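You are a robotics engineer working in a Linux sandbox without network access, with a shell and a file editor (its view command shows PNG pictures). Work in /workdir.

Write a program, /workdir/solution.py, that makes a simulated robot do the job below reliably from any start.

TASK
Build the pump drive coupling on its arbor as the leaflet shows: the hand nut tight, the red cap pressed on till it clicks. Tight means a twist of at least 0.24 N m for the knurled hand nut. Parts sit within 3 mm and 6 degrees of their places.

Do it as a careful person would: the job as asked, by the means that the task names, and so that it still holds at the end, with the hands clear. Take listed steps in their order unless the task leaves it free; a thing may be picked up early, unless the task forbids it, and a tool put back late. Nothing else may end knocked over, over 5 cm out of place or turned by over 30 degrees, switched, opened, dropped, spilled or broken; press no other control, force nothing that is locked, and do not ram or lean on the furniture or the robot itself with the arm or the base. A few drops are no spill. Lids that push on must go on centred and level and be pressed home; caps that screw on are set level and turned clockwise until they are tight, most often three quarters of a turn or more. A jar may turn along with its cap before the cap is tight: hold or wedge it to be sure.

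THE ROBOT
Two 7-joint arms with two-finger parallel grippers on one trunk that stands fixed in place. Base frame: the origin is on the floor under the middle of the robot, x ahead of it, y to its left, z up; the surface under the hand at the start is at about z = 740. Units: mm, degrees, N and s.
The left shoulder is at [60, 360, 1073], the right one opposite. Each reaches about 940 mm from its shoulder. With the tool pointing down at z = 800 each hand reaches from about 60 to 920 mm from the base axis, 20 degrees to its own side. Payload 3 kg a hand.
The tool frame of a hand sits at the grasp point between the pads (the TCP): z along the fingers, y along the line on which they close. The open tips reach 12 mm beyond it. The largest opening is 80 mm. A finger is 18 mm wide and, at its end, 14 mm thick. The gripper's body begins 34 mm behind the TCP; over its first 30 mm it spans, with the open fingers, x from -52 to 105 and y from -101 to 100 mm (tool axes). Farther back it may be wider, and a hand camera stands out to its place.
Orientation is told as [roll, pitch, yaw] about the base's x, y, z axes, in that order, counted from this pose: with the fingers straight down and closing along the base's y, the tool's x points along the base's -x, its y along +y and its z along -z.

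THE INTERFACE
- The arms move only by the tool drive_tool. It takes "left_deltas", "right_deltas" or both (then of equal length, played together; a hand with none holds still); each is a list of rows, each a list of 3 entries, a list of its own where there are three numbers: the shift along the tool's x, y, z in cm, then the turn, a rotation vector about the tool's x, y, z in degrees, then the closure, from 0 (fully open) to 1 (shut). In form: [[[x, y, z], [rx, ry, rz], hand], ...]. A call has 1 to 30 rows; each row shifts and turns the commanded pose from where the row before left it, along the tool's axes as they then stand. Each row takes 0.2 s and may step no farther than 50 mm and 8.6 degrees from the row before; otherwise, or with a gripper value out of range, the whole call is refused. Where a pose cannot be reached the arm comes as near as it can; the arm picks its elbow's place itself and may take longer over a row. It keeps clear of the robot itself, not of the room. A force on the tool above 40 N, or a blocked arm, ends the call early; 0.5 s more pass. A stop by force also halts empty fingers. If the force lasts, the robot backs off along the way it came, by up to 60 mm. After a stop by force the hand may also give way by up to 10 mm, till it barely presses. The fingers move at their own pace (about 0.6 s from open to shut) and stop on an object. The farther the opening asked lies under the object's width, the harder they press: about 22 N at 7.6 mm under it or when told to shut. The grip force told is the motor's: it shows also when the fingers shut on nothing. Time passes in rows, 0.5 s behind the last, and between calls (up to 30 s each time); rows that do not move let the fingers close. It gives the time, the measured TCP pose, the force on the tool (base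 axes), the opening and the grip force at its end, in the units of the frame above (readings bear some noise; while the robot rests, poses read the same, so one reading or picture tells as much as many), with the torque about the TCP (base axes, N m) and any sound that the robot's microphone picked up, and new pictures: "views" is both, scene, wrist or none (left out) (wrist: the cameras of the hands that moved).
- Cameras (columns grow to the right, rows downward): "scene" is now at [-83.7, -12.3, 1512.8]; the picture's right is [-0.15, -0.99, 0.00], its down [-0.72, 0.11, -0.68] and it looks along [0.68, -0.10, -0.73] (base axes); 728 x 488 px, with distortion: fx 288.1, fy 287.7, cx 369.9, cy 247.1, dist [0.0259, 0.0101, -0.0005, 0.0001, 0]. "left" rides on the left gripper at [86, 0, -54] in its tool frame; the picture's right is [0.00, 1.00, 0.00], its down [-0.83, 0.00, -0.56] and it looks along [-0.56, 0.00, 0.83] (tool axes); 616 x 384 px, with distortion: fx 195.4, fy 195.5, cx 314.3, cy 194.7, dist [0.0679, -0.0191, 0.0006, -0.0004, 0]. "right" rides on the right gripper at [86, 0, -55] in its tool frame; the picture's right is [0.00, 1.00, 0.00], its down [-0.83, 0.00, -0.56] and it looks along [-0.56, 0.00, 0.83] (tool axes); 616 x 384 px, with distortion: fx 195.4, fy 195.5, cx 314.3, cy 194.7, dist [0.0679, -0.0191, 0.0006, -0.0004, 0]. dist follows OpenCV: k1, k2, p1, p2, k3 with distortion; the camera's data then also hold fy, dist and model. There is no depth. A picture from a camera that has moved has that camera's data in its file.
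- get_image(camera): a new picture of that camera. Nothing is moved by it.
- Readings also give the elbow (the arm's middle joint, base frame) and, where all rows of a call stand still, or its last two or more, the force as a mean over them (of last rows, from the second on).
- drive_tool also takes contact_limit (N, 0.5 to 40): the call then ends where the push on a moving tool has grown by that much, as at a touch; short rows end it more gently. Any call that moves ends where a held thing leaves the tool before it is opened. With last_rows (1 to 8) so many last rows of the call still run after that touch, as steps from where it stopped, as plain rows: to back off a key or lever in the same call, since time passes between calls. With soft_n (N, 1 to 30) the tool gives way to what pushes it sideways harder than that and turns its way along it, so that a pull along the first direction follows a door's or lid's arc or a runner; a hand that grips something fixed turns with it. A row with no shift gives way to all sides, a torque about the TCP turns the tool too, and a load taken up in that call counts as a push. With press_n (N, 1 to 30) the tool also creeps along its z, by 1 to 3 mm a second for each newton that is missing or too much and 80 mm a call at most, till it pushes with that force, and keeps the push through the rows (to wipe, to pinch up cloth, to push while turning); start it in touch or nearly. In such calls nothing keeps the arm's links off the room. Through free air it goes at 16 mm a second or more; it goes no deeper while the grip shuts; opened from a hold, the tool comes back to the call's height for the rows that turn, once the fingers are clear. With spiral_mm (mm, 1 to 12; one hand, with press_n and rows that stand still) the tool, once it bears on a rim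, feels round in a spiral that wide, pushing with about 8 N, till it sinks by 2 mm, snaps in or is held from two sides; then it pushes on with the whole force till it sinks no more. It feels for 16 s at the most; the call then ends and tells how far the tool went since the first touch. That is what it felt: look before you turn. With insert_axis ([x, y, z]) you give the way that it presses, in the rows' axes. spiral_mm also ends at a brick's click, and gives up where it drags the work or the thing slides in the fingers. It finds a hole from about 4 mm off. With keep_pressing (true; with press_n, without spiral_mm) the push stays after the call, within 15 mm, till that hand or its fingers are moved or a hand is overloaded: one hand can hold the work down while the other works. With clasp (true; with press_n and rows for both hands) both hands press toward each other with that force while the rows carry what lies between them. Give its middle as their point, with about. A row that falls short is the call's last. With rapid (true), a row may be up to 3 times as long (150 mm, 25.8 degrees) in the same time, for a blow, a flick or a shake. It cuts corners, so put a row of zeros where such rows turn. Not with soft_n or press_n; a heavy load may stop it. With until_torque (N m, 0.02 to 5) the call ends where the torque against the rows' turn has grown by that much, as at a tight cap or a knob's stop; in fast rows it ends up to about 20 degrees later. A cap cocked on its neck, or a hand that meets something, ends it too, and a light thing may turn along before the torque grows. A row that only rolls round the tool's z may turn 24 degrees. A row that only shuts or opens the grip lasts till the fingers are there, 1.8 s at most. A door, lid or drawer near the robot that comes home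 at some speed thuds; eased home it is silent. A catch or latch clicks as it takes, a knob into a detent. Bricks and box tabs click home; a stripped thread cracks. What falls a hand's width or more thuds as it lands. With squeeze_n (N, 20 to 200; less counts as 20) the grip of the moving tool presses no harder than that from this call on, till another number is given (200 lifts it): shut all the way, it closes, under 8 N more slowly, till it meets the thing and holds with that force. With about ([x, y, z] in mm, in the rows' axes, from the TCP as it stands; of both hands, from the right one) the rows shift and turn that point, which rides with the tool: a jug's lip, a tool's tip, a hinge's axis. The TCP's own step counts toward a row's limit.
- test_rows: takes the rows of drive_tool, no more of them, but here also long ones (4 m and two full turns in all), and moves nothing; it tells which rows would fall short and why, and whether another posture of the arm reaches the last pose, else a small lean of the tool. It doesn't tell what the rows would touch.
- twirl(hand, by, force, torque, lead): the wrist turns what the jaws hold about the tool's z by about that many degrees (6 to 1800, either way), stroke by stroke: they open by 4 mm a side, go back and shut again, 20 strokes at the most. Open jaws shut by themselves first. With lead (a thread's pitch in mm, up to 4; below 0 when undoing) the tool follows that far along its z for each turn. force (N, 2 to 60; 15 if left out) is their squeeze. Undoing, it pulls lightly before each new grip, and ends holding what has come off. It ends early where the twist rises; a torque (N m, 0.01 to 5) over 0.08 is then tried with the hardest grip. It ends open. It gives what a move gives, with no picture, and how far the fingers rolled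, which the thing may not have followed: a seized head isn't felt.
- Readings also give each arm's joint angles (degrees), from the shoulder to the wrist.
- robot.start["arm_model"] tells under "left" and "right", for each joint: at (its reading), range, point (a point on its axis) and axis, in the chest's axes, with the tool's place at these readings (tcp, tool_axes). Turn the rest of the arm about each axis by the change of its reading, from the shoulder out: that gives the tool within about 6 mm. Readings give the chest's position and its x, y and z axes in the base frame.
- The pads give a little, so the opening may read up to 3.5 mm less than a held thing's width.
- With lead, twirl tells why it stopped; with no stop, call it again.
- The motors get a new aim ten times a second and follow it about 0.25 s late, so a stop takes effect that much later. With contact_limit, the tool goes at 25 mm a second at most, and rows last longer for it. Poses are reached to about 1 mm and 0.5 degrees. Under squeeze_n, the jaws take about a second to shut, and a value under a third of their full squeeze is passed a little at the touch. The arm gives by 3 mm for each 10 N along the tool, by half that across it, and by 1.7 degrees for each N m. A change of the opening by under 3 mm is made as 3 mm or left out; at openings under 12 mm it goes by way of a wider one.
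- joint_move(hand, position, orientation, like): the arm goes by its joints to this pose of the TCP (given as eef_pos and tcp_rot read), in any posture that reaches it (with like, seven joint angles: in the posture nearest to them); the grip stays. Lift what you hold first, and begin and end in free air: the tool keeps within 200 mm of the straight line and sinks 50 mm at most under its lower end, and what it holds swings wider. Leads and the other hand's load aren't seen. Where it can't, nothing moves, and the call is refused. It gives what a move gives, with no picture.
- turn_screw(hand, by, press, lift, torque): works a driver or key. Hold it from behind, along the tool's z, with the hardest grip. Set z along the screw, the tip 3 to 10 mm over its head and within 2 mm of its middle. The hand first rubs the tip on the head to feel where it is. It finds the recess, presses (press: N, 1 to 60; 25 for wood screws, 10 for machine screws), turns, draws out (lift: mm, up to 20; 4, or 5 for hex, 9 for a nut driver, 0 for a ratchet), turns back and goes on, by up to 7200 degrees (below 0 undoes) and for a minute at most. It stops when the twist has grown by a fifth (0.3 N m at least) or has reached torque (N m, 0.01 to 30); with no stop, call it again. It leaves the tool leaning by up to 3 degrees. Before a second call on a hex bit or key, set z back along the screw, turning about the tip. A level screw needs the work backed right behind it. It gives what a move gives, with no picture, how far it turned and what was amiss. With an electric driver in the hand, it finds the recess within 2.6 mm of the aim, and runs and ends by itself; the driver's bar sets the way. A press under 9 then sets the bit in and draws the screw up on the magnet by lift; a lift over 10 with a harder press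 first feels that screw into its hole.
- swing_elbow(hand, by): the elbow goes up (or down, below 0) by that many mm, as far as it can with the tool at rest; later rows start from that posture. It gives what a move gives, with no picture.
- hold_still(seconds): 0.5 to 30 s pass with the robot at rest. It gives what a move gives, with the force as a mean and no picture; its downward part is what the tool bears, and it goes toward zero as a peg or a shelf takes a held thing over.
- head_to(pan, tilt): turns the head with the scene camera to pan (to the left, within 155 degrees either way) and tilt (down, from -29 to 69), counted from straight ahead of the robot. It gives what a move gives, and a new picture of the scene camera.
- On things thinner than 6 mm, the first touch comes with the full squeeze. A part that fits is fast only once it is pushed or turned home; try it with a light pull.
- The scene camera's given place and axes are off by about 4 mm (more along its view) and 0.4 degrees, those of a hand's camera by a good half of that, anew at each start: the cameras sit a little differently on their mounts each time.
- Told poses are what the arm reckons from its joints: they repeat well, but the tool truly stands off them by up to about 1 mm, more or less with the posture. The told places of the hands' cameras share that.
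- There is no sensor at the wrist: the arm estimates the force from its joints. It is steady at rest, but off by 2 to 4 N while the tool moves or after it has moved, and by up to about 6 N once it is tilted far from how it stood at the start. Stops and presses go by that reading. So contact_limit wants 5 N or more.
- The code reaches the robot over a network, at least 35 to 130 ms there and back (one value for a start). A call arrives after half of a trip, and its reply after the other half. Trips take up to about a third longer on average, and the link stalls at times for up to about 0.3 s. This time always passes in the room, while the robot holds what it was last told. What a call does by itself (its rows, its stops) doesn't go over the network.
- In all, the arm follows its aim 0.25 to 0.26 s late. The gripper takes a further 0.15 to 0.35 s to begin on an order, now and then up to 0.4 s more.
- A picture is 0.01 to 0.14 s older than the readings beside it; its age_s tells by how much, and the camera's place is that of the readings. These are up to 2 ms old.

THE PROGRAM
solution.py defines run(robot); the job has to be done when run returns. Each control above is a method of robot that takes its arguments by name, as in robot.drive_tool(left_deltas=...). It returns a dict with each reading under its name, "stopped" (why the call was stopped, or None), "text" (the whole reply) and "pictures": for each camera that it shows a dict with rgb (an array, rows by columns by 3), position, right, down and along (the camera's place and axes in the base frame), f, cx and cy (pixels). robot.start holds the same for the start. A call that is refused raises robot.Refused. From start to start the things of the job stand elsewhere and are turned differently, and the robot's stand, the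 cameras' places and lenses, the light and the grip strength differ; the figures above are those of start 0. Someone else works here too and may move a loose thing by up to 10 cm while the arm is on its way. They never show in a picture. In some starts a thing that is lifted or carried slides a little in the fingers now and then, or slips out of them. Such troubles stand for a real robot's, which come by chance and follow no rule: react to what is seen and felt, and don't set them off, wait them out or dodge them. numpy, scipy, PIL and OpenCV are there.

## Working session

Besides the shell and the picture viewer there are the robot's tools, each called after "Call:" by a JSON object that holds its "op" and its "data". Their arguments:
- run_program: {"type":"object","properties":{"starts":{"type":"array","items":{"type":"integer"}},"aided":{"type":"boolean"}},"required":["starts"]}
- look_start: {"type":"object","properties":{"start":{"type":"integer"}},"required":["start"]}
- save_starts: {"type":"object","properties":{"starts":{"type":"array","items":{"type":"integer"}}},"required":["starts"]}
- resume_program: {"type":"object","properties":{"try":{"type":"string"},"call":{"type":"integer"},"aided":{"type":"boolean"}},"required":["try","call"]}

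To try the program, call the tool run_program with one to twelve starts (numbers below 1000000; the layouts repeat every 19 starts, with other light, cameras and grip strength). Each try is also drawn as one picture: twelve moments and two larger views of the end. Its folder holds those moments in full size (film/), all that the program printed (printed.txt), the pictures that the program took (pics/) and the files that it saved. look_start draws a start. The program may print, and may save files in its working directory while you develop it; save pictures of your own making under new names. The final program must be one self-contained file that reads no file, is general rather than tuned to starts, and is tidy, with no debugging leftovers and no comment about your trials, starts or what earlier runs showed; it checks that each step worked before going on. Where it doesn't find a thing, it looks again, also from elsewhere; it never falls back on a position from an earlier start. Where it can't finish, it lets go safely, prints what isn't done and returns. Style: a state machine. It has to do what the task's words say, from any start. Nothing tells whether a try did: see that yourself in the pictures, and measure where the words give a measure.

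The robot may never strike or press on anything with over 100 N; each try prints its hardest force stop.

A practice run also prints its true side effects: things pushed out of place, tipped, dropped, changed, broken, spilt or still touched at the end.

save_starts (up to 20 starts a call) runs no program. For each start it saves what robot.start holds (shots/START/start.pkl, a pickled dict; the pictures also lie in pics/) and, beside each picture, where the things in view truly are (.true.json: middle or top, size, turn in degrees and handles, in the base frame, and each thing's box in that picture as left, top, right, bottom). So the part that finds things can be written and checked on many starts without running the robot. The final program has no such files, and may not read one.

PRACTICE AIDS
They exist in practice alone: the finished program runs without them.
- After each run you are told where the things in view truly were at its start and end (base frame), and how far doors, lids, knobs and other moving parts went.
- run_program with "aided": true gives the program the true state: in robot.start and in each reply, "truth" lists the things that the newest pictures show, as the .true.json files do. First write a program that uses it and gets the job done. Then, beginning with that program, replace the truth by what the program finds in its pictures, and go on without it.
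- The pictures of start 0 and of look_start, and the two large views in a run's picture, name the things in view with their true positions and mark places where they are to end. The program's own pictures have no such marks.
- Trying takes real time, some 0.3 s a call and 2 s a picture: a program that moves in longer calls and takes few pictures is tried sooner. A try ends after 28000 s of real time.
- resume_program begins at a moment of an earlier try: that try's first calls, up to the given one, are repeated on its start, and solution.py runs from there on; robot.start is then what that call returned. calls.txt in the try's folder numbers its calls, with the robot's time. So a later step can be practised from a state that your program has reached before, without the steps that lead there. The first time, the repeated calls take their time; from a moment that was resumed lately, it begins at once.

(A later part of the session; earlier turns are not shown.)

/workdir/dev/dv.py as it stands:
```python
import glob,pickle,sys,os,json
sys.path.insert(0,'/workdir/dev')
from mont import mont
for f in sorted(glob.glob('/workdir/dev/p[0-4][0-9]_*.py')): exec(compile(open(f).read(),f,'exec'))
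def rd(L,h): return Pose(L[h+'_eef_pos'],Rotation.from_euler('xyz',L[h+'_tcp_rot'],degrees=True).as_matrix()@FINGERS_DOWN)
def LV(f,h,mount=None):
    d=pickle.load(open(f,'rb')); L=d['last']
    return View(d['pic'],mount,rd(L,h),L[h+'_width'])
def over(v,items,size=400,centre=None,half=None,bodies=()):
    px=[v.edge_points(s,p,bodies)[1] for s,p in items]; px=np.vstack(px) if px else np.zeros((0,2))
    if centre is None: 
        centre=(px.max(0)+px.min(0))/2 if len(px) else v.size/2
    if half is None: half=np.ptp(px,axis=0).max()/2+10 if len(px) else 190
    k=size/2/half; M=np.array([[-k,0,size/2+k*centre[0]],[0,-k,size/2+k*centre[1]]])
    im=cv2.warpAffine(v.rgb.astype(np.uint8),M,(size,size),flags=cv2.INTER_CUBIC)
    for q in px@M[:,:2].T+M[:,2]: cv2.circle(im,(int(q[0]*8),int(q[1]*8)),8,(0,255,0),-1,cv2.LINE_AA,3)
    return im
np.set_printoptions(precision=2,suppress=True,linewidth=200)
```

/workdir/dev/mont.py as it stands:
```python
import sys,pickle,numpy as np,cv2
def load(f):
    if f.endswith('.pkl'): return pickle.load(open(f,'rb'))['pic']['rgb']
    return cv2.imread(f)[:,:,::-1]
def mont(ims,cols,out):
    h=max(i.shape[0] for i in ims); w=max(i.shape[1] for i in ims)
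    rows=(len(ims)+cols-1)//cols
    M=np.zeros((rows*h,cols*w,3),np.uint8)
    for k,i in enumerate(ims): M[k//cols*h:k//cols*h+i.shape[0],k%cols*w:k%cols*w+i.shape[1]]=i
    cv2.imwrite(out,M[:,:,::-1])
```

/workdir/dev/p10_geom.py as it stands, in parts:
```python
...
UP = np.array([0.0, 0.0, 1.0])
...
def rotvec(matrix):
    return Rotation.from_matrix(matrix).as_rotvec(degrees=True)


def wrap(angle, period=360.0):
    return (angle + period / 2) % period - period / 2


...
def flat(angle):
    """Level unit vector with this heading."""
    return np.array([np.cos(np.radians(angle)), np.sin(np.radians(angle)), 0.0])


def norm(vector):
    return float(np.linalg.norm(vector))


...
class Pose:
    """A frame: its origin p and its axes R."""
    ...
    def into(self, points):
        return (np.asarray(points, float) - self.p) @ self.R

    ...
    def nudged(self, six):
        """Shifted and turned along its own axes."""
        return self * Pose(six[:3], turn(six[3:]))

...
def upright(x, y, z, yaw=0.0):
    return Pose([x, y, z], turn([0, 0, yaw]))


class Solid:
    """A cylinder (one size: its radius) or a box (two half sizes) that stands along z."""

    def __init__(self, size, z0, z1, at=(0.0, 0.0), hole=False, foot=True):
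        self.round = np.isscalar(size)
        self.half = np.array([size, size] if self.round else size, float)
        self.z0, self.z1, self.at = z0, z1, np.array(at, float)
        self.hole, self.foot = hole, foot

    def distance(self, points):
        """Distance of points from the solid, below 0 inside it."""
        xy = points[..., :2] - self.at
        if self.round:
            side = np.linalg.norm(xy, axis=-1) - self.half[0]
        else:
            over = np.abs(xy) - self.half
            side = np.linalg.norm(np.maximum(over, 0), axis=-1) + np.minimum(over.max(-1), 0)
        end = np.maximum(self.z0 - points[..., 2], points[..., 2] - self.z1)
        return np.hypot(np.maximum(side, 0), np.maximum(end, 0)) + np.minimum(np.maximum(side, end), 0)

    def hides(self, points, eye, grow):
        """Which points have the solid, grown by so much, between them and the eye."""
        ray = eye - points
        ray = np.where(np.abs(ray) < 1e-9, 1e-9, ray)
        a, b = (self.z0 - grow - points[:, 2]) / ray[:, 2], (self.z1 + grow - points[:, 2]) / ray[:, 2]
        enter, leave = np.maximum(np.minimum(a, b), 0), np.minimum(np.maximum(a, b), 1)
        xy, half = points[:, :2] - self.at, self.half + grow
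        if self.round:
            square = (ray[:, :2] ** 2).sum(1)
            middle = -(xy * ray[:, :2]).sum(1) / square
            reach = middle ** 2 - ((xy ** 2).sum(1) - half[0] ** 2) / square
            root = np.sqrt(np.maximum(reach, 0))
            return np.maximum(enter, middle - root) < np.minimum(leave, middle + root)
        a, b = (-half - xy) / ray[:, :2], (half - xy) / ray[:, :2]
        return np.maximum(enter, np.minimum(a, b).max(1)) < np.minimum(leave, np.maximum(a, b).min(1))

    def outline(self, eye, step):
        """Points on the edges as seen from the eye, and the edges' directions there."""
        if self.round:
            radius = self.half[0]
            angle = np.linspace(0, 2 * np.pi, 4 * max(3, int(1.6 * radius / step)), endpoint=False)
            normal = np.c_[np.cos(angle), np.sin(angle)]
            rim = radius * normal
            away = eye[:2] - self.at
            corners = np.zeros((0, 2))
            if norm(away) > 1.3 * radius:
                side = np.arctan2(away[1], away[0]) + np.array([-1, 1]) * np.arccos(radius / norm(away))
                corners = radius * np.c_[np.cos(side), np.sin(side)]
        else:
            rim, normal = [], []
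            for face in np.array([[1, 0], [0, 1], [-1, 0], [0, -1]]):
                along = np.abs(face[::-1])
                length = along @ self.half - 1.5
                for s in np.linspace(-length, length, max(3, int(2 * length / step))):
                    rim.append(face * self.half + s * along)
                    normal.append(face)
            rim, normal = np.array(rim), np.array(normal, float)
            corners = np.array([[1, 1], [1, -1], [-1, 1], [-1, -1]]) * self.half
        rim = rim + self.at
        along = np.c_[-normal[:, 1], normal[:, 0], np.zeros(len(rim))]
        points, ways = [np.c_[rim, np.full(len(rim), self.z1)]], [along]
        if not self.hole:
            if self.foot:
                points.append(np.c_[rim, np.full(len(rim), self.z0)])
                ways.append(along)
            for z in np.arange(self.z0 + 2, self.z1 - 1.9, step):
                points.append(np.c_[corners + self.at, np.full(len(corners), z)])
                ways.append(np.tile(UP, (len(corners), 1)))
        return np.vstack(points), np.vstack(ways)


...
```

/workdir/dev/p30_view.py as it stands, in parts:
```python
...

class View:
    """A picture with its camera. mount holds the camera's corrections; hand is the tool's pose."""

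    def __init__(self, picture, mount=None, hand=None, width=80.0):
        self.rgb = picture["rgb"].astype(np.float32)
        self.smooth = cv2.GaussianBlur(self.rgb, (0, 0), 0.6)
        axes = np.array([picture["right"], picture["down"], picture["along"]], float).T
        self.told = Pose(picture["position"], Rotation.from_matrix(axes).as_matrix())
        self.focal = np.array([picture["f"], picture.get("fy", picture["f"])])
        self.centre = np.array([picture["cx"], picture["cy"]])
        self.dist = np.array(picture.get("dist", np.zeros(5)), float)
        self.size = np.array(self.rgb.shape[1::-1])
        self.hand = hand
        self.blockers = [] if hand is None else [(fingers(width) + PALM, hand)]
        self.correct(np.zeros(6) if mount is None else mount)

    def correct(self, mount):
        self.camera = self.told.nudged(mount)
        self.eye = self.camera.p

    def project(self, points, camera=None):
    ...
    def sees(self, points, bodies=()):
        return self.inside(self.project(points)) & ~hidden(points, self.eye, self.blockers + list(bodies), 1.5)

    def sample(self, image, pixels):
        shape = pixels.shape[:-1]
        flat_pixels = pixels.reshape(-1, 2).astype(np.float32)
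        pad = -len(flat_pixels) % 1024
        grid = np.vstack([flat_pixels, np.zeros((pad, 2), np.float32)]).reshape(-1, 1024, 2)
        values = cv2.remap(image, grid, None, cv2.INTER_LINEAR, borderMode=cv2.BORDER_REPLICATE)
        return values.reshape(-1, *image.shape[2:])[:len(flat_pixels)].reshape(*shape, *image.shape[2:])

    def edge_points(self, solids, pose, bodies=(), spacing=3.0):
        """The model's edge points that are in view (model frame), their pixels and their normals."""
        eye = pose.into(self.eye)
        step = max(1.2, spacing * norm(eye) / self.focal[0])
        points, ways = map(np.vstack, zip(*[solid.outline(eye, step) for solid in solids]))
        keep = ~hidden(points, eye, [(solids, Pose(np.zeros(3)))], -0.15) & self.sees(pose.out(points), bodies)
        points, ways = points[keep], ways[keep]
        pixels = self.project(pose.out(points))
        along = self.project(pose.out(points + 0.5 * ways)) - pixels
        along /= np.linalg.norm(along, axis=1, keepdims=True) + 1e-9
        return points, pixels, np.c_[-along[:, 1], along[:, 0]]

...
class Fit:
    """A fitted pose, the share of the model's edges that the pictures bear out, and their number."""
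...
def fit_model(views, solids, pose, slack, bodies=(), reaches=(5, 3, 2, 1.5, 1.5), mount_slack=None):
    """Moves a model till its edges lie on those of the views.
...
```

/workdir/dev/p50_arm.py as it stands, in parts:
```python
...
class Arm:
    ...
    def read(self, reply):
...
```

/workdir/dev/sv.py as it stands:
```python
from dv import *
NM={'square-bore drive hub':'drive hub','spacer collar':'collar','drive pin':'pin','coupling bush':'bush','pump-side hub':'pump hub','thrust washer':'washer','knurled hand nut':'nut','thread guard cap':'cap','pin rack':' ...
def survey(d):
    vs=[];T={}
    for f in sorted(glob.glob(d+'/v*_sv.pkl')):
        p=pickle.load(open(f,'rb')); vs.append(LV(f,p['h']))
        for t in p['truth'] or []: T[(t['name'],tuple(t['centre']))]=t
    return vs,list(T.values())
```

```bash
cd /workdir && grep '^S' runs/014_start0/printed.txt | sed 's/np.float64//g'; grep -v '^S' runs/014_start0/printed.txt | head -3
```

```text
S (0.06, 0, 3, True, 13.6, (-0.24), (-0.1)) [-85.0, 1.0]
S (0.1, 0, 3, False, 60.4, (-0.14), (-0.15)) [-85.0, 1.0]
S (0.15, 0, 3, False, 59.9, (-0.15), (-0.18)) [-85.0, 1.0]
S (0.15, 1, 3, True, 1.0, (-0.2), (-0.26)) [-85.0, -2.0]
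S (0.2, 1, 3, True, 0.5, (-0.32), (-0.27)) [-85.0, -6.0]
S (0.25, 1, 3, True, 8.4, (-0.08), (-0.08)) [-85.0, -14.0]
S (0.3, 1, 3, True, 7.0, (-0.19), (-0.36)) [-85.0, -17.0]
S (0.3, 1, 3, True, 7.7, (-0.19), (-0.42)) [-85.0, -17.0]
S (0.35, 1, 3, True, 44.2, (-0.23), (-0.03)) [-86.0, -24.0]
S (0.35, 1, 3, True, 15.0, (-0.21), (-0.17)) [-86.0, -24.0]
S (0.4, 1, 3, True, 46.9, (-0.14), (-0.13)) [-87.0, -25.0]
S (0.4, 1, 3, True, 17.7, (-0.16), (-0.1)) [-87.0, -25.0]
S (0.45, 1, 3, False, 59.6, (-0.13), (-0.06)) [-87.0, -26.0]
S (0.5, 1, 3, True, 18.2, (-0.33), (-0.18)) [-88.0, -26.0]
S (0.6, 1, 3, False, 59.5, (-0.04), (0.13)) [-88.0, -28.0]
S (0.3, 1, 8, True, 18.1, (-0.14), (-0.32)) [-88.0, -28.0]
S (0.35, 1, 8, True, 52.7, (-0.22), (-0.25)) [-89.0, -28.0]
S (0.4, 1, 8, False, 119.5, (-0.08), (0.15)) [-89.0, -30.0]
S (0.45, 1, 8, False, 120.2, (-0.21), (0.1)) [-89.0, -31.0]
S (0.5, 1, 8, False, 120.0, (-0.32), (0.06)) [-90.0, -31.0]
S (0.1, 1, 1, True, -0.4, (-0.07), (-0.09)) [-90.0, -31.0]
S (0.15, 1, 1, True, -1.3, (-0.32), (-0.1)) [-90.0, -31.0]
S (0.2, 1, 1, True, -8.8, (-0.27), (0.02)) [-90.0, -31.0]
S (0.25, 1, 1, True, -8.9, (-0.15), (-0.25)) [-89.0, -31.0]
S (0.3, 1, 1, True, -9.9, (-0.16), (-0.04)) [-89.0, -30.0]
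S (0.35, 1, 1, True, -10.8, (-0.19), (-0.06)) [-89.0, -30.0]
S (0.4, 1, 1, False, -11.1, (-0.06), (-0.49)) [-88.0, -29.0]
   [4] stopped in row 6 (right hand): the torque grew by the amount asked; the commanded pose is now the measured one
   [17] stopped in row 2 (right hand): the torque grew by the amount asked; the commanded pose is now the measured one
   [22] stopped in row 2 (right hand): the torque grew by the amount asked; the commanded pose is now the measured one
```

```bash
cd /workdir && cp -r dev dev_old && python3 - <<'E'
s=open('dev/p10_geom.py').read()
i=s.index('class Solid:')
s=s[:i]+'''class Solid:
    """A cylinder (one size: its radius) or a box (two half sizes) that stands along z.

    A hole only adds its rim to what is seen. lean shears the solid along x as it rises.
    """

    def __init__(self, size, z0, z1, at=(0.0, 0.0), hole=False, foot=True, lean=0.0):
        self.round = np.isscalar(size)
        self.half = np.array([size, size] if self.round else size, float)
        self.z0, self.z1, self.at = z0, z1, np.array(at, float)
        self.hole, self.foot, self.lean = hole, foot, np.array([lean, 0.0])

    def across(self, points):
        return points[..., :2] - self.at - self.lean * points[..., 2:]

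    def spot(self, xy, z):
        return np.c_[xy + self.at + self.lean * z, np.full(len(xy), z)]

    def distance(self, points):
        """Distance of points from the solid, below 0 inside it."""
        xy = self.across(points)
        if self.round:
            side = np.hypot(xy[..., 0], xy[..., 1]) - self.half[0]
        else:
            x, y = (np.abs(xy[..., 0]) - self.half[0]) / np.hypot(1, self.lean[0]), np.abs(xy[..., 1]) - self.half[1]
            side = np.hypot(np.maximum(x, 0), np.maximum(y, 0)) + np.minimum(np.maximum(x, y), 0)
        end = np.maximum(self.z0 - points[..., 2], points[..., 2] - self.z1)
        return np.hypot(np.maximum(side, 0), np.maximum(end, 0)) + np.minimum(np.maximum(side, end), 0)

    def hides(self, points, eye, grow):
        """Which points have the solid, grown by so much, between them and the eye."""
        xy, half = self.across(points), self.half + grow
        ray = np.c_[self.across(eye) - xy, eye[2] - points[:, 2]]
        ray = np.where(np.abs(ray) < 1e-9, 1e-9, ray)
        a, b = (self.z0 - grow - points[:, 2]) / ray[:, 2], (self.z1 + grow - points[:, 2]) / ray[:, 2]
        enter, leave = np.maximum(np.minimum(a, b), 0), np.minimum(np.maximum(a, b), 1)
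        if self.round:
            square = (ray[:, :2] ** 2).sum(1)
            middle = -(xy * ray[:, :2]).sum(1) / square
            reach = middle ** 2 - ((xy ** 2).sum(1) - half[0] ** 2) / square
            root = np.sqrt(np.maximum(reach, 0))
            return np.maximum(enter, middle - root) < np.minimum(leave, middle + root)
        a, b = (-half - xy) / ray[:, :2], (half - xy) / ray[:, :2]
        return np.maximum(enter, np.minimum(a, b).max(1)) < np.minimum(leave, np.maximum(a, b).min(1))

    def rim(self, step, grow=0.0):
        """Points round the solid's section, grown by so much, and the normals there."""
        half = np.maximum(self.half + grow, 0.01)
        if self.round:
            angle = np.linspace(0, 2 * np.pi, 4 * max(2, int(np.ceil(1.6 * half[0] / step))), endpoint=False)
            normal = np.c_[np.cos(angle), np.sin(angle)]
            return half[0] * normal, normal
        rim, normal = [], []
        for face in np.array([[1, 0], [0, 1], [-1, 0], [0, -1]]):
            along = np.abs(face[::-1])
            shares = np.linspace(-1, 1, 1 + int(np.ceil(2 * (along @ half) / step)))
            rim.append(face * half + shares[:, None] * along * half)
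            normal.append(np.tile(face, (len(shares), 1)))
        return np.vstack(rim), np.vstack(normal).astype(float)

    def skin(self, step, grow=0.0):
        """Points all over the surface of the solid, grown by so much."""
        low, high = self.z0 - grow, max(self.z1 + grow, self.z0 - grow)
        points = [self.spot(self.rim(step, grow)[0], z)
                  for z in np.linspace(low, high, 1 + int(np.ceil((high - low) / step)))]
        for inset in np.arange(step, self.half.min() + grow + step / 2, step):
            points += [self.spot(self.rim(step, grow - inset)[0], z) for z in (low, high)]
        return np.vstack(points)

    def outline(self, eye, step):
        """Points on the edges as seen from the eye, and the edges' directions there."""
        rim, normal = self.rim(step)
        away = self.across(eye)
        if not self.round:
            corners = np.array([[1, 1], [1, -1], [-1, 1], [-1, -1]]) * self.half
            clear = (np.abs(rim) < self.half - 1).any(1)
            rim, normal = rim[clear], normal[clear]
        elif norm(away) > 1.3 * self.half[0]:
            side = np.arctan2(away[1], away[0]) + np.array([-1, 1]) * np.arccos(self.half[0] / norm(away))
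            corners = self.half[0] * np.c_[np.cos(side), np.sin(side)]
        else:
            corners = np.zeros((0, 2))
        along = np.c_[-normal[:, 1], normal[:, 0], np.zeros(len(rim))]
        points, ways = [self.spot(rim, self.z1)], [along]
        if not self.hole:
            if self.foot:
                points.append(self.spot(rim, self.z0))
                ways.append(along)
            for z in np.arange(self.z0 + 2, self.z1 - 1.9, step):
                points.append(self.spot(corners, z))
                ways.append(np.tile(np.r_[self.lean, 1], (len(corners), 1)))
        return np.vstack(points), np.vstack(ways)


class Body:
    """Solids at a pose, and the room that a hand has to leave round them."""

    def __init__(self, solids, pose, margin=0.0):
        self.solids, self.pose, self.margin = [solid for solid in solids if not solid.hole], pose, margin

    def distance(self, points):
        local = self.pose.into(points)
        return np.min([solid.distance(local) for solid in self.solids], axis=0)


def hidden(points, eye, bodies, grow):
    """Which points are hidden from the eye by the bodies."""
    mask = np.zeros(len(points), bool)
    for body in bodies:
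        local, local_eye = body.pose.into(points), body.pose.into(eye)
        for solid in body.solids:
            mask |= solid.hides(local, local_eye, grow)
    return mask


def grid(xs, ys, z):
    return np.stack(np.meshgrid(xs, ys, [z], indexing="ij"), -1).reshape(-1, 3).astype(float)


'''
open('dev/p10_geom.py','w').write(s)
E
cat > dev/p20_models.py <<'E'
# ---------------------------------------------------------------- the kit and the hand (mm)

BENCH = 740.0
PIN_CIRCLE = 37.0
HOLE_ANGLES = (45, 135, 225, 315)
HOLES = [PIN_CIRCLE * flat(angle)[:2] for angle in HOLE_ANGLES]
ARBOR_TIP = 127.0


class Kind:
    """What a thing looks like and, for a part, how it is handled.

    period: the turn after which it looks the same (0: round).
    grip: the width that the jaws meet; tip: how high above its foot the fingers end.
    seat: the height of its foot when it is home; entry: that at which its close fit begins.
    fall: how far it may slide down by itself after the jaws let go.
    """

    def __init__(self, name, paint, solids, period=0, grip=0.0, tip=0.0, seat=0.0, entry=0.0, fall=0.0):
        self.name, self.paint, self.solids, self.period = name, paint, solids, period
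        self.grip, self.tip, self.seat, self.entry, self.fall = grip, tip, seat, entry, fall
        base = solids[0]
        self.radius = norm(base.half) if not base.round else base.half[0]
        self.height = max(solid.z1 for solid in solids)
        inner = base.skin(self.radius / 3, -min(2.0, (base.z1 - base.z0) / 2))
        for solid in solids[1:]:
            inner = inner[Solid(solid.half.max(), -50, 300, solid.at).distance(inner) > 1]
        self.inner = inner[np.random.default_rng(0).permutation(len(inner))[:32]]
        self.outer = base.spot(base.rim(self.radius / 2, 8)[0], 0.0)


ARBOR = Kind("arbor", "slate", [Solid((61.9, 79.9), 0, 9.6), Solid(29.8, 9.6, 23.2), Solid((10, 10), 23.2, 46.5),
                                Solid(7.75, 46.5, 88.2), Solid(5.8, 88.2, 126.2)], period=180)
RACK = Kind("pin rack", "grey", [Solid((20, 82), 0, 20)], period=180)
STAND = Kind("washer stand", "grey", [Solid((20, 24), 0, 3), Solid((20, 8), 3, 12)], period=180)
LEAFLET = Kind("leaflet", "grey", [Solid((2, 210), 0, 263, (2, 0), lean=0.53), Solid((95, 210), 0, 3, (98, 0))], period=360)

DRIVE_HUB = Kind("drive hub", "grey", [Solid(51.85, 0, 11.6), Solid(19.8, 11.6, 25.6, foot=False),
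                                       Solid((10.6, 10.6), 0, 25.6, hole=True)]
                 + [Solid(6.5, 0, 11.6, at, hole=True) for at in HOLES],
                 period=90, grip=40, tip=14, seat=24, entry=47, fall=2)
COLLAR = Kind("collar", "brass", [Solid(17.5, 0, 9.8), Solid(8.9, 0, 9.8, hole=True)],
              grip=35, tip=2, seat=50, entry=88, fall=34)
PIN = Kind("pin", "steel", [Solid(5.9, 0, 43)], grip=12, tip=26, seat=26, entry=36, fall=2)
BUSH = Kind("bush", "orange", [Solid(11.7, 0, 33), Solid(6.4, 0, 33, hole=True)],
            grip=23, tip=17, seat=36, entry=70, fall=8)
PUMP_HUB = Kind("pump hub", "blue", [Solid(51.8, 0, 11.6), Solid(19.9, 11.6, 31.4, foot=False),
                                     Solid(8.4, 0, 31.4, hole=True)]
                + [Solid(13.5, 0, 11.6, at, hole=True) for at in HOLES],
                period=90, grip=40, tip=23, seat=60, entry=88, fall=4)
WASHER = Kind("washer", "black", [Solid(15.8, 0, 3.6), Solid(6.4, 0, 3.6, hole=True)],
              grip=31, tip=-2, seat=92, entry=ARBOR_TIP, fall=8)
NUT = Kind("nut", "brass", [Solid(16.9, 4, 15.8), Solid(5.95, 0, 15.8, hole=True)],
           grip=35, tip=4, seat=106.5, entry=ARBOR_TIP, fall=2)
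CAP = Kind("cap", "red", [Solid(8.2, 0, 13.3)], grip=16, tip=3, seat=116, entry=ARBOR_TIP)

ORDER = [DRIVE_HUB, COLLAR] + 4 * [PIN] + 4 * [BUSH] + [PUMP_HUB, WASHER, NUT, CAP]


def fingers(width):
    """The two fingers at this opening, in the tool's frame."""
    solids = []
    for side in (-1, 1):
        solids.append(Solid((9, 7), -10, 12, (0, side * (width / 2 + 7))))
        solids.append(Solid((11, 12), -40, -10, (0, side * (width / 2 + 15))))
    return solids


PALM = [Solid((23, 102), -126, -34)]


E
python3 - <<'E'
s=open('/workdir/dev/p30_view.py').read()
s=s.replace('''    def __init__(self, picture, mount=None, hand=None, width=80.0):
        self.rgb = picture["rgb"].astype(np.float32)
        self.smooth = cv2.GaussianBlur(self.rgb, (0, 0), 0.6)
''','''    def __init__(self, picture, hand, width, mount=np.zeros(6), white=None):
        self.rgb = picture["rgb"].astype(np.float32)
        self.smooth = cv2.GaussianBlur(self.rgb, (0, 0), 0.6)
''')
s=s.replace('''        self.blockers = [] if hand is None else [(fingers(width) + PALM, hand)]
        self.correct(np.zeros(6) if mount is None else mount)
''','''        self.blockers = [Body(fingers(width + 1) + PALM, hand)]
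        self.correct(mount)
        self.white = self.bench_colour() if white is None else white
        self.paints = {}
''')
s=s.replace('''    """A picture with its camera. mount holds the camera's corrections; hand is the tool's pose."""
''','''    """A hand camera's picture. mount holds the camera's corrections, white the bench's colour in it."""
''')
s=s.replace('''    def edge_points(self''','''    def bench_colour(self):
        spots = grid(np.arange(380, 800, 15), np.arange(-480, 480, 15), BENCH)
        return np.median(self.sample(self.smooth, self.project(spots[self.sees(spots)])), axis=0)

    def paint(self, name):
        """How well each pixel, taken against the bench's colour, passes for this paint."""
        if name not in self.paints:
            red, green, blue = cv2.split(np.log((self.smooth + 4) / (self.white + 4)).astype(np.float32))
            warm, cool = red - green, blue - green
            tint = cv2.GaussianBlur(cool - warm, (0, 0), 1.0)
            dent = cv2.morphologyEx(green, cv2.MORPH_BLACKHAT, np.ones((27, 27), np.uint8))
            neutral = ramp(np.maximum(np.abs(warm), np.abs(cool)), 0.3, 0.2)
            self.paints = {
                "orange": ramp(warm, 0.3, 0.55) * ramp(cool, -0.15, -0.35),
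                "red": ramp(warm, 0.4, 0.7) * ramp(cool, -0.35, -0.2),
                "brass": ramp(cool, -0.12, -0.3) * ramp(warm, 0.5, 0.3),
                "blue": ramp(tint, 0.45, 0.8),
                "grey": ramp(tint, 0.05, 0.12) * ramp(tint, 0.45, 0.35),
                "slate": ramp(tint, 0.12, 0.22) * ramp(tint, 0.55, 0.4) * ramp(green, 0.1, -0.1),
                "black": neutral * np.maximum(ramp(green, -0.5, -0.9), ramp(dent, 0.25, 0.6)),
                "steel": neutral * ramp(dent, 0.08, 0.25)}
        return self.paints[name]

    def open_pixels(self, bodies):
        """1 for the pixels whose sight reaches down to the loose parts past the hand and the bodies."""
        coarse = self.size // 4
        pixels = grid(4 * np.arange(coarse[0]) + 1.5, 4 * np.arange(coarse[1]) + 1.5, 0)[:, None, :2].copy()
        lens = np.array([[self.focal[0], 0, self.centre[0]], [0, self.focal[1], self.centre[1]], [0, 0, 1]])
        rays = np.c_[cv2.undistortPoints(pixels, lens, self.dist)[:, 0], np.ones(len(pixels))] @ self.camera.R.T
        depth = np.clip((self.eye[2] - BENCH - 30) / np.maximum(-rays[:, 2], 1e-3), 130, 1000)
        shut = hidden(self.eye + depth[:, None] * rays, self.eye, self.blockers + list(bodies), 1.5)
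        mask = cv2.resize((~shut).reshape(coarse).T.astype(np.float32), tuple(self.size))
        mask[[0, -1]], mask[:, [0, -1]] = 0, 0
        return mask

    def edge_points(self''')
s=s.replace("[(solids, Pose(np.zeros(3)))]","[Body(solids, Pose(np.zeros(3)))]")
s=s.replace('''class View:''','''def ramp(values, zero, one):
    return np.clip((values - zero) / (one - zero), 0, 1)


class View:''')
open('/workdir/dev/p30_view.py','w').write(s)
E
cat > dev/p40_find.py <<'E'
# ---------------------------------------------------------------- finding things

class PaintMap:
    """Tells for points in space how much of a paint the views show there."""

    def __init__(self, views, paint, bodies=()):
        self.views = views
        self.layers = []
        for view in views:
            mask = view.open_pixels(bodies)
            self.layers.append(np.dstack([view.paint(paint) * mask, mask]))

    def share(self, points):
        total = np.zeros((len(points), 2))
        for view, layer in zip(self.views, self.layers):
            nearness = (300 / np.maximum(np.linalg.norm(points - view.eye, axis=1), 200)) ** 2
            total += nearness[:, None] * view.sample(layer, view.project(points))
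        return total[:, 0] / (total[:, 1] + 0.02)


def likely_places(paint_map, kind, spots, rests, count):
    """The poses, out of all rests at all spots, at which the kind's shape best covers its paint."""
    found = []
    for rest in rests:
        places, total = spots + rest.p, np.zeros(len(spots))
        for done, point in enumerate(kind.inner @ rest.R.T, 1):
            total += paint_map.share(places + point)
            keep = total > 0.3 * done - 0.6 * (done > 2) - 0.2 * (kind.period > 0)
            places, total = places[keep], total[keep]
            if not len(places):
                break
        else:
            spill = np.mean([paint_map.share(places + point) for point in kind.outer @ rest.R.T], axis=0)
            scores = total / len(kind.inner) - 0.7 * spill
            found += [(scores[k], Pose(places[k], rest.R)) for k in np.argsort(-scores)[:3000] if scores[k] > 0.15]
    found.sort(key=lambda item: -item[0])
    best = []
    for score, pose in found:
        if all(norm(pose.p - other.p) > max(10, 0.6 * kind.radius) for _, other in best):
            best.append((score, pose))
            if len(best) == count:
                break
    return best


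E
cd dev && python3 - <<'E'
s=open('dv.py').read()
s=s.replace("return View(d['pic'],mount,rd(L,h),L[h+'_width'])","return View(d['pic'],rd(L,h),L[h+'_width'],np.zeros(6) if mount is None else mount)")
open('dv.py','w').write(s)
E
cat > t5.py <<'E'
from sv import *
import time
dirs=sorted(glob.glob('../runs/01[23]_start*'),key=lambda d:int(d.split('start')[1]))
KS={k.name:k for k in ORDER}; KS.update(rack=RACK,stand=STAND,leaflet=LEAFLET)
for k in list(KS.values())+[ARBOR]: print(k.name,len(k.inner),len(k.outer),end='; ')
for d in dirs[:int(sys.argv[1])]:
    vs,T=survey(d); t0=time.time()
    rack=[t for t in T if t['name']=='pin rack'][0]; A=np.array(rack['centre'])-[90,255,10]
    r=likely_places(PaintMap(vs,'slate'),ARBOR,grid(np.arange(400,900,6),np.arange(-400,400,6),BENCH),[upright(0,0,0,a) for a in range(-90,90,15)],3)
    print(d[-7:],'arbor',[(round(s,2),(p.p-A)[:2],round(p.yaw)) for s,p in r],round(time.time()-t0,1))
    L=[t for t in T if 'leaf' in t['name']][0]; LP=upright(*L['centre'][:2],BENCH,L['yaw']+90)*Pose([-96.5,0,0])
    bodies=[Body(ARBOR.solids,Pose(A)),Body(LEAFLET.solids,LP)]
    out=[]
    for n,k in KS.items():
        if n in('leaflet','stand'): continue
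        tr=np.array([t['centre'][:2] for t in T if NM.get(t['name'])==n])
        st=3 if k.radius<30 else 6
        sp=grid(np.arange(300,1000,st),np.arange(A[1]-520,A[1]+520,st),BENCH)
        sp=sp[np.min([b.distance(sp) for b in bodies],0)>3]
        r=likely_places(PaintMap(vs,k.paint,bodies),k,sp,[upright(0,0,12*(n=='washer'),a) for a in (range(0,180,15) if k.period==180 else [0])],len(tr)+3)
        out.append(n+' '+' '.join(f"{s:.2f}{'+%d'%e if e<12 else '-'}" for s,p in r for e in [np.linalg.norm(tr-p.p[:2],axis=1).min()]))
    print('    ',' | '.join(out),round(time.time()-t0,1))
E
python3 t5.py 6
```

```text
drive hub 32 16; collar 32 20; pin 32 32; bush 32 24; pump hub 32 16; washer 32 20; nut 32 20; cap 32 28; pin rack 32 18; washer stand 18 22; leaflet 24 16; arbor 32 18; start19 arbor [(np.float64(0.64), array([-1.,  3.]), 0), (np.float64(0.33), array([-1., 93.]), 0), (np.float64(0.25), array([-55., 123.]), -15)] 0.6
     drive hub 0.79+1 0.30- 0.29- 0.29- | collar 0.87+0 0.84- 0.42- 0.36- | pin 0.75+1 0.71+2 0.67+1 0.62- 0.61+1 0.59- 0.59- | bush 0.81+3 0.78+1 0.77+1 0.71+2 0.54+11 0.54+10 0.53+7 | pump hub 0.83+3 0.28- 0.27- 0.20- | washer 0.90+3 0.51- 0.37+7 0.35- | nut 0.86+3 0.80- 0.48+8 0.43- | cap 0.84+0 0.33+10 0.30+10 | rack 0.66+7 0.47- 0.43- 0.35- 4.1
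start20 arbor [(np.float64(0.55), array([ 5., -3.]), 0), (np.float64(0.28), array([-61., 105.]), -15), (np.float64(0.26), array([ -13., -105.]), -15)] 0.6
     drive hub 0.68+5 0.30- 0.28- 0.28- | collar 0.78+2 0.74- 0.53+8 0.39- | pin 0.76+4 0.71+4 0.64+4 0.60+3 0.60- 0.59- 0.58- | bush 0.82+1 0.80+2 0.75+1 0.74+2 0.49+10 0.46+9 0.45+11 | pump hub 0.61+5 0.26- 0.26- 0.25- | washer 0.90+2 0.52- 0.40+9 0.39- | nut 0.82+4 0.82- 0.54+8 0.50+7 | cap 0.71+4 0.34+8 0.27+7 | rack 0.63+9 0.45- 0.40- 0.34- 4.3
start21 arbor [(np.float64(0.53), array([ 5., -5.]), 0), (np.float64(0.25), array([  5., -89.]), 0), (np.float64(0.25), array([-85.,  19.]), 75)] 0.6
     drive hub 0.66+4 0.28- 0.27- 0.27- | collar 0.81- 0.80+4 0.44+6 0.43- | pin 0.79+3 0.75+4 0.73+4 0.66+2 0.61- 0.56- 0.56- | bush 0.76+2 0.76+4 0.73+2 0.68+1 0.53- 0.49+10 0.49- | pump hub 0.42+5 0.32- 0.31- 0.16- | washer 0.91+4 0.51- 0.46+7 0.39- | nut 0.85+2 0.82- 0.45+8 0.45- | cap 0.85+3 0.22+9 0.18+10 | rack 0.64+7 0.46- 0.41- 0.35- 4.6
start22 arbor [(np.float64(0.59), array([-3., -5.]), 0), (np.float64(0.29), array([-99.,  55.]), 30), (np.float64(0.27), array([  21., -107.]), 15)] 0.7
     drive hub 0.71+5 0.31- 0.29- 0.28- | collar 0.88+1 0.75- 0.42- 0.39+11 | pin 0.82+4 0.72+6 0.61- 0.58- 0.58+2 0.56+8 0.56- | bush 0.78+2 0.76+3 0.76+3 0.74+1 0.56- 0.50- 0.47+11 | pump hub 0.66+2 0.26- 0.25- 0.22- | washer 0.87+3 0.51- 0.45+9 0.40- | nut 0.80- 0.79+2 0.44- 0.42- | cap 0.80+3 0.35+7 | rack 0.69+11 0.43- 0.41- 0.37- 4.7
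start23 arbor [(np.float64(0.62), array([-1., -5.]), 0), (np.float64(0.27), array([-91.,   1.]), -75), (np.float64(0.27), array([ -19., -107.]), -15)] 0.7
     drive hub 0.87+4 0.33- 0.31- 0.31- | collar 0.93+2 0.86- 0.47- 0.44- | pin 0.79+3 0.78+3 0.78+1 0.73+3 0.65- 0.61- 0.60- | bush 0.81+2 0.79+1 0.76+1 0.71+2 0.55+11 0.47- 0.47+11 | pump hub 0.86+1 0.30- 0.27- 0.25- | washer 0.87+1 0.60- 0.39+11 0.37- | nut 0.88+2 0.86- 0.56- 0.55+9 | cap 0.91+1 0.37+9 | rack 0.68+7 0.49- 0.35- 0.33- 4.3
start24 arbor [(np.float64(0.64), array([ 5., -1.]), 0), (np.float64(0.29), array([ -19., -109.]), -15), (np.float64(0.28), array([ -1., 113.]), 0)] 0.6
     drive hub 0.80+1 0.30- 0.29- 0.29- | collar 0.94+2 0.90- 0.44- 0.42- | pin 0.73+5 0.69+2 0.66- 0.60- 0.60- 0.59+1 0.59- | bush 0.79+2 0.78+1 0.78+2 0.77+2 0.58+9 0.51+11 0.49+9 | pump hub 0.89+3 0.29- 0.27- 0.25- | washer 0.87+3 0.46- 0.43+8 0.37- | nut 0.90+2 0.83- 0.42+10 0.41- | cap 0.90+4 0.39+6 0.34+10 | rack 0.69+7 0.45- 0.32- 0.32- 4.3
```

```bash
cd /workdir && cat >> dev/p40_find.py <<'E'
def bench_slack(kind, shift=5.0):
    """How far a thing at rest on the bench may be off along and about its own axes."""
    return [shift, shift, 0.3, 0, 0, 6.0 * (kind.period > 0)]


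def examine(views, kind, pose, bodies=()):
    """Fits a thing near this pose in the three views that show it best, each by itself."""
    counts = [len(view.edge_points(kind.solids, pose, bodies)[0]) for view in views]
    chosen = [views[k] for k in np.argsort(counts)[::-1][:3] if counts[k] >= max(10, 0.5 * max(counts))]
    if not chosen:
        return Fit(pose)
    if kind.period == 90:
        trials = [fit_model(chosen[:1], kind.solids, pose.nudged([0, 0, 0, 0, 0, yaw]), bench_slack(kind), bodies)
                  for yaw in range(0, 90, 10)]
        pose = max(trials, key=lambda fit: fit.support).pose
    fits = [fit_model([view], kind.solids, pose, bench_slack(kind), bodies) for view in chosen]
    weights = np.array([fit.support ** 2 * fit.count + 1e-6 for fit in fits])
    changes = [np.r_[pose.into(fit.pose.p), rotvec(pose.R.T @ fit.pose.R)] for fit in fits]
    return Fit(pose.nudged(np.average(changes, axis=0, weights=weights)),
               np.average([fit.support for fit in fits], weights=[fit.count + 1 for fit in fits]), max(counts))


def find(views, kind, area, rests, bodies=(), tries=3):
    """Fits of this kind in an area (x0, x1, y0, y1) of the bench that the bodies leave free, the best first."""
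    step = 3 if kind.radius < 40 else 6
    spots = grid(np.arange(area[0], area[1], step), np.arange(area[2], area[3], step), BENCH)
    for body in bodies:
        spots = spots[body.distance(spots + (rests[0].p[2] + 2) * UP) > 3]
    paint_map = PaintMap(views, kind.paint, bodies)
    fits = []
    for cover, pose in likely_places(paint_map, kind, spots, rests, tries):
        fit = examine(views, kind, pose, bodies)
        fit.support *= np.sqrt(paint_map.share(fit.pose.out(kind.inner)).mean())
        fits.append(fit)
    fits.sort(key=lambda fit: -fit.support)
    return [fit for k, fit in enumerate(fits)
            if all(norm(fit.pose.p - better.pose.p) > 1.6 * kind.radius for better in fits[:k])]


def turned(start, stop, step, height=0.0):
    return [upright(0, 0, height, yaw) for yaw in range(start, stop, step)]


def find_walls(views, middle, bodies):
    """The walls behind and beside the bench: where its colour ends, going out from the middle."""
    paint_map = PaintMap(views, "grey", bodies)
    walls = []
    for bearing, width in ((0, 550), (90, 220), (-90, 220)):
        frame = upright(*middle[:2], BENCH, bearing)
        ranges = np.arange(250, 900, 5)
        grey = np.array([np.percentile(paint_map.share(frame.out(grid([far], np.arange(-width, width, 10), 0))), 65)
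                         for far in ranges])
        rise = [grey[k:k + 10].mean() - grey[k - 10:k].mean() for k in range(10, len(ranges) - 10)]
        if max(rise) > 0.3:
            walls.append(Body([Solid((500, 2000), -100, 1500, (500 + ranges[10 + np.argmax(rise)], 0))], frame, 12))
    return walls


E
cd dev && cat > t6.py <<'E'
from sv import *
import time
dirs=sorted(glob.glob('../runs/01[23]_start*'),key=lambda d:int(d.split('start')[1]))
for d in dirs[int(sys.argv[1]):int(sys.argv[2])]:
    vs,T=survey(d); t0=time.time()
    tr=lambda n:[t for t in T if NM.get(t['name'])==n]
    A=np.array(tr('rack')[0]['centre'])-[90,255,10]
    r=find(vs,ARBOR,(400,900,-400,400),turned(-90,90,15)); a=r[0].pose
    out=['arbor '+' '.join(f'{f.support:.2f}' for f in r)+f' {(a.p-A)[:2].round()}']
    bodies=[Body(ARBOR.solids,a)]; x,y=a.p[:2]
    L=tr('leaflet')[0]; LP=upright(*L['centre'][:2],BENCH,L['yaw']+90)*Pose([-96.5,0,0])
    r=find(vs,LEAFLET,(x+90,x+300,y-250,y+250),turned(-9,10,3),bodies)
    out.append('leaf '+' '.join(f'{f.support:.2f}' for f in r)+f' {(r[0].pose.p-LP.p)[:2].round()} {r[0].pose.yaw-LP.yaw:.1f}')
    bodies.append(Body(LEAFLET.solids,r[0].pose))
    out.append('walls '+str([(round(w.pose.yaw),int(w.solids[0].at[0]-500)) for w in find_walls(vs,a.p,bodies)]))
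    area=(300,1000,y-520,y+520)
    for n,k,num in [('rack',RACK,1),('drive hub',DRIVE_HUB,1),('pump hub',PUMP_HUB,1),('bush',BUSH,4),('cap',CAP,1),('nut',NUT,1),('collar',COLLAR,1),('washer',WASHER,1),('stand',STAND,1),('pin',PIN,4)]:
        P=np.array([t['centre'][:2] for t in tr(n)])
        ar=area if n!='stand' else (w[0]-6,w[0]+7,w[1]-6,w[1]+7)
        r=find(vs,k,ar,turned(0,180,15) if k.period==180 else turned(0,1,1,12*(n=='washer')),bodies if n!='stand' else [],num+2+4*(n=='pin'))
        ex=''
        if k.period: ex=f" y{wrap(r[0].pose.yaw-tr(n)[0]['yaw']-90,k.period):.0f}"
        out.append(n+' '+' '.join(f"{f.support:.2f}{'+%d'%e if e<12 else '-'}" for f in r for e in [np.linalg.norm(P-f.pose.p[:2],axis=1).min()])+ex)
        if n=='washer': w=r[0].pose.p
        if n!='nut': bodies+=[Body(k.solids,f.pose) for f in r[:num]]
        else: nb=Body(k.solids,r[0].pose)
        if n=='collar': bodies.append(nb)
    print(d[-2:],' | '.join(out),round(time.time()-t0,1),flush=True)
E
python3 t6.py 0 10 > /tmp/a.txt 2>&1 & python3 t6.py 10 19 > /tmp/b.txt 2>&1; wait; cat /tmp/a.txt /tmp/b.txt
```

```text
Traceback (most recent call last):
  File "/workdir/dev/t6.py", line 13, in <module>
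    out.append('leaf '+' '.join(f'{f.support:.2f}' for f in r)+f' {(r[0].pose.p-LP.p)[:2].round()} {r[0].pose.yaw-LP.yaw:.1f}')
                                                                    ~^^^
IndexError: list index out of range
Traceback (most recent call last):
  File "/workdir/dev/t6.py", line 13, in <module>
    out.append('leaf '+' '.join(f'{f.support:.2f}' for f in r)+f' {(r[0].pose.p-LP.p)[:2].round()} {r[0].pose.yaw-LP.yaw:.1f}')
                                                                    ~^^^
IndexError: list index out of range
```

```bash
cd /workdir/dev && python3 - <<'E'
from sv import *
vs,T=survey('../runs/013_start34')
L=[t for t in T if 'leaf' in t['name']][0]; LP=upright(*L['centre'][:2],BENCH,L['yaw']+90)*Pose([-96.5,0,0])
S=[t for t in T if 'stand' in t['name']][0]; SP=upright(*S['centre'][:2],BENCH,S['yaw']+90)
ims=[over(vs[k],[(LEAFLET.solids,LP)],600,vs[k].size/2,310)[100:500] for k in (1,2,5,6)]
ims+=[over(vs[k],[(STAND.solids,SP)],400) for k in (4,5)]
mont(ims,2,'../pics/m.png')
E
```

```text
(no output)
```

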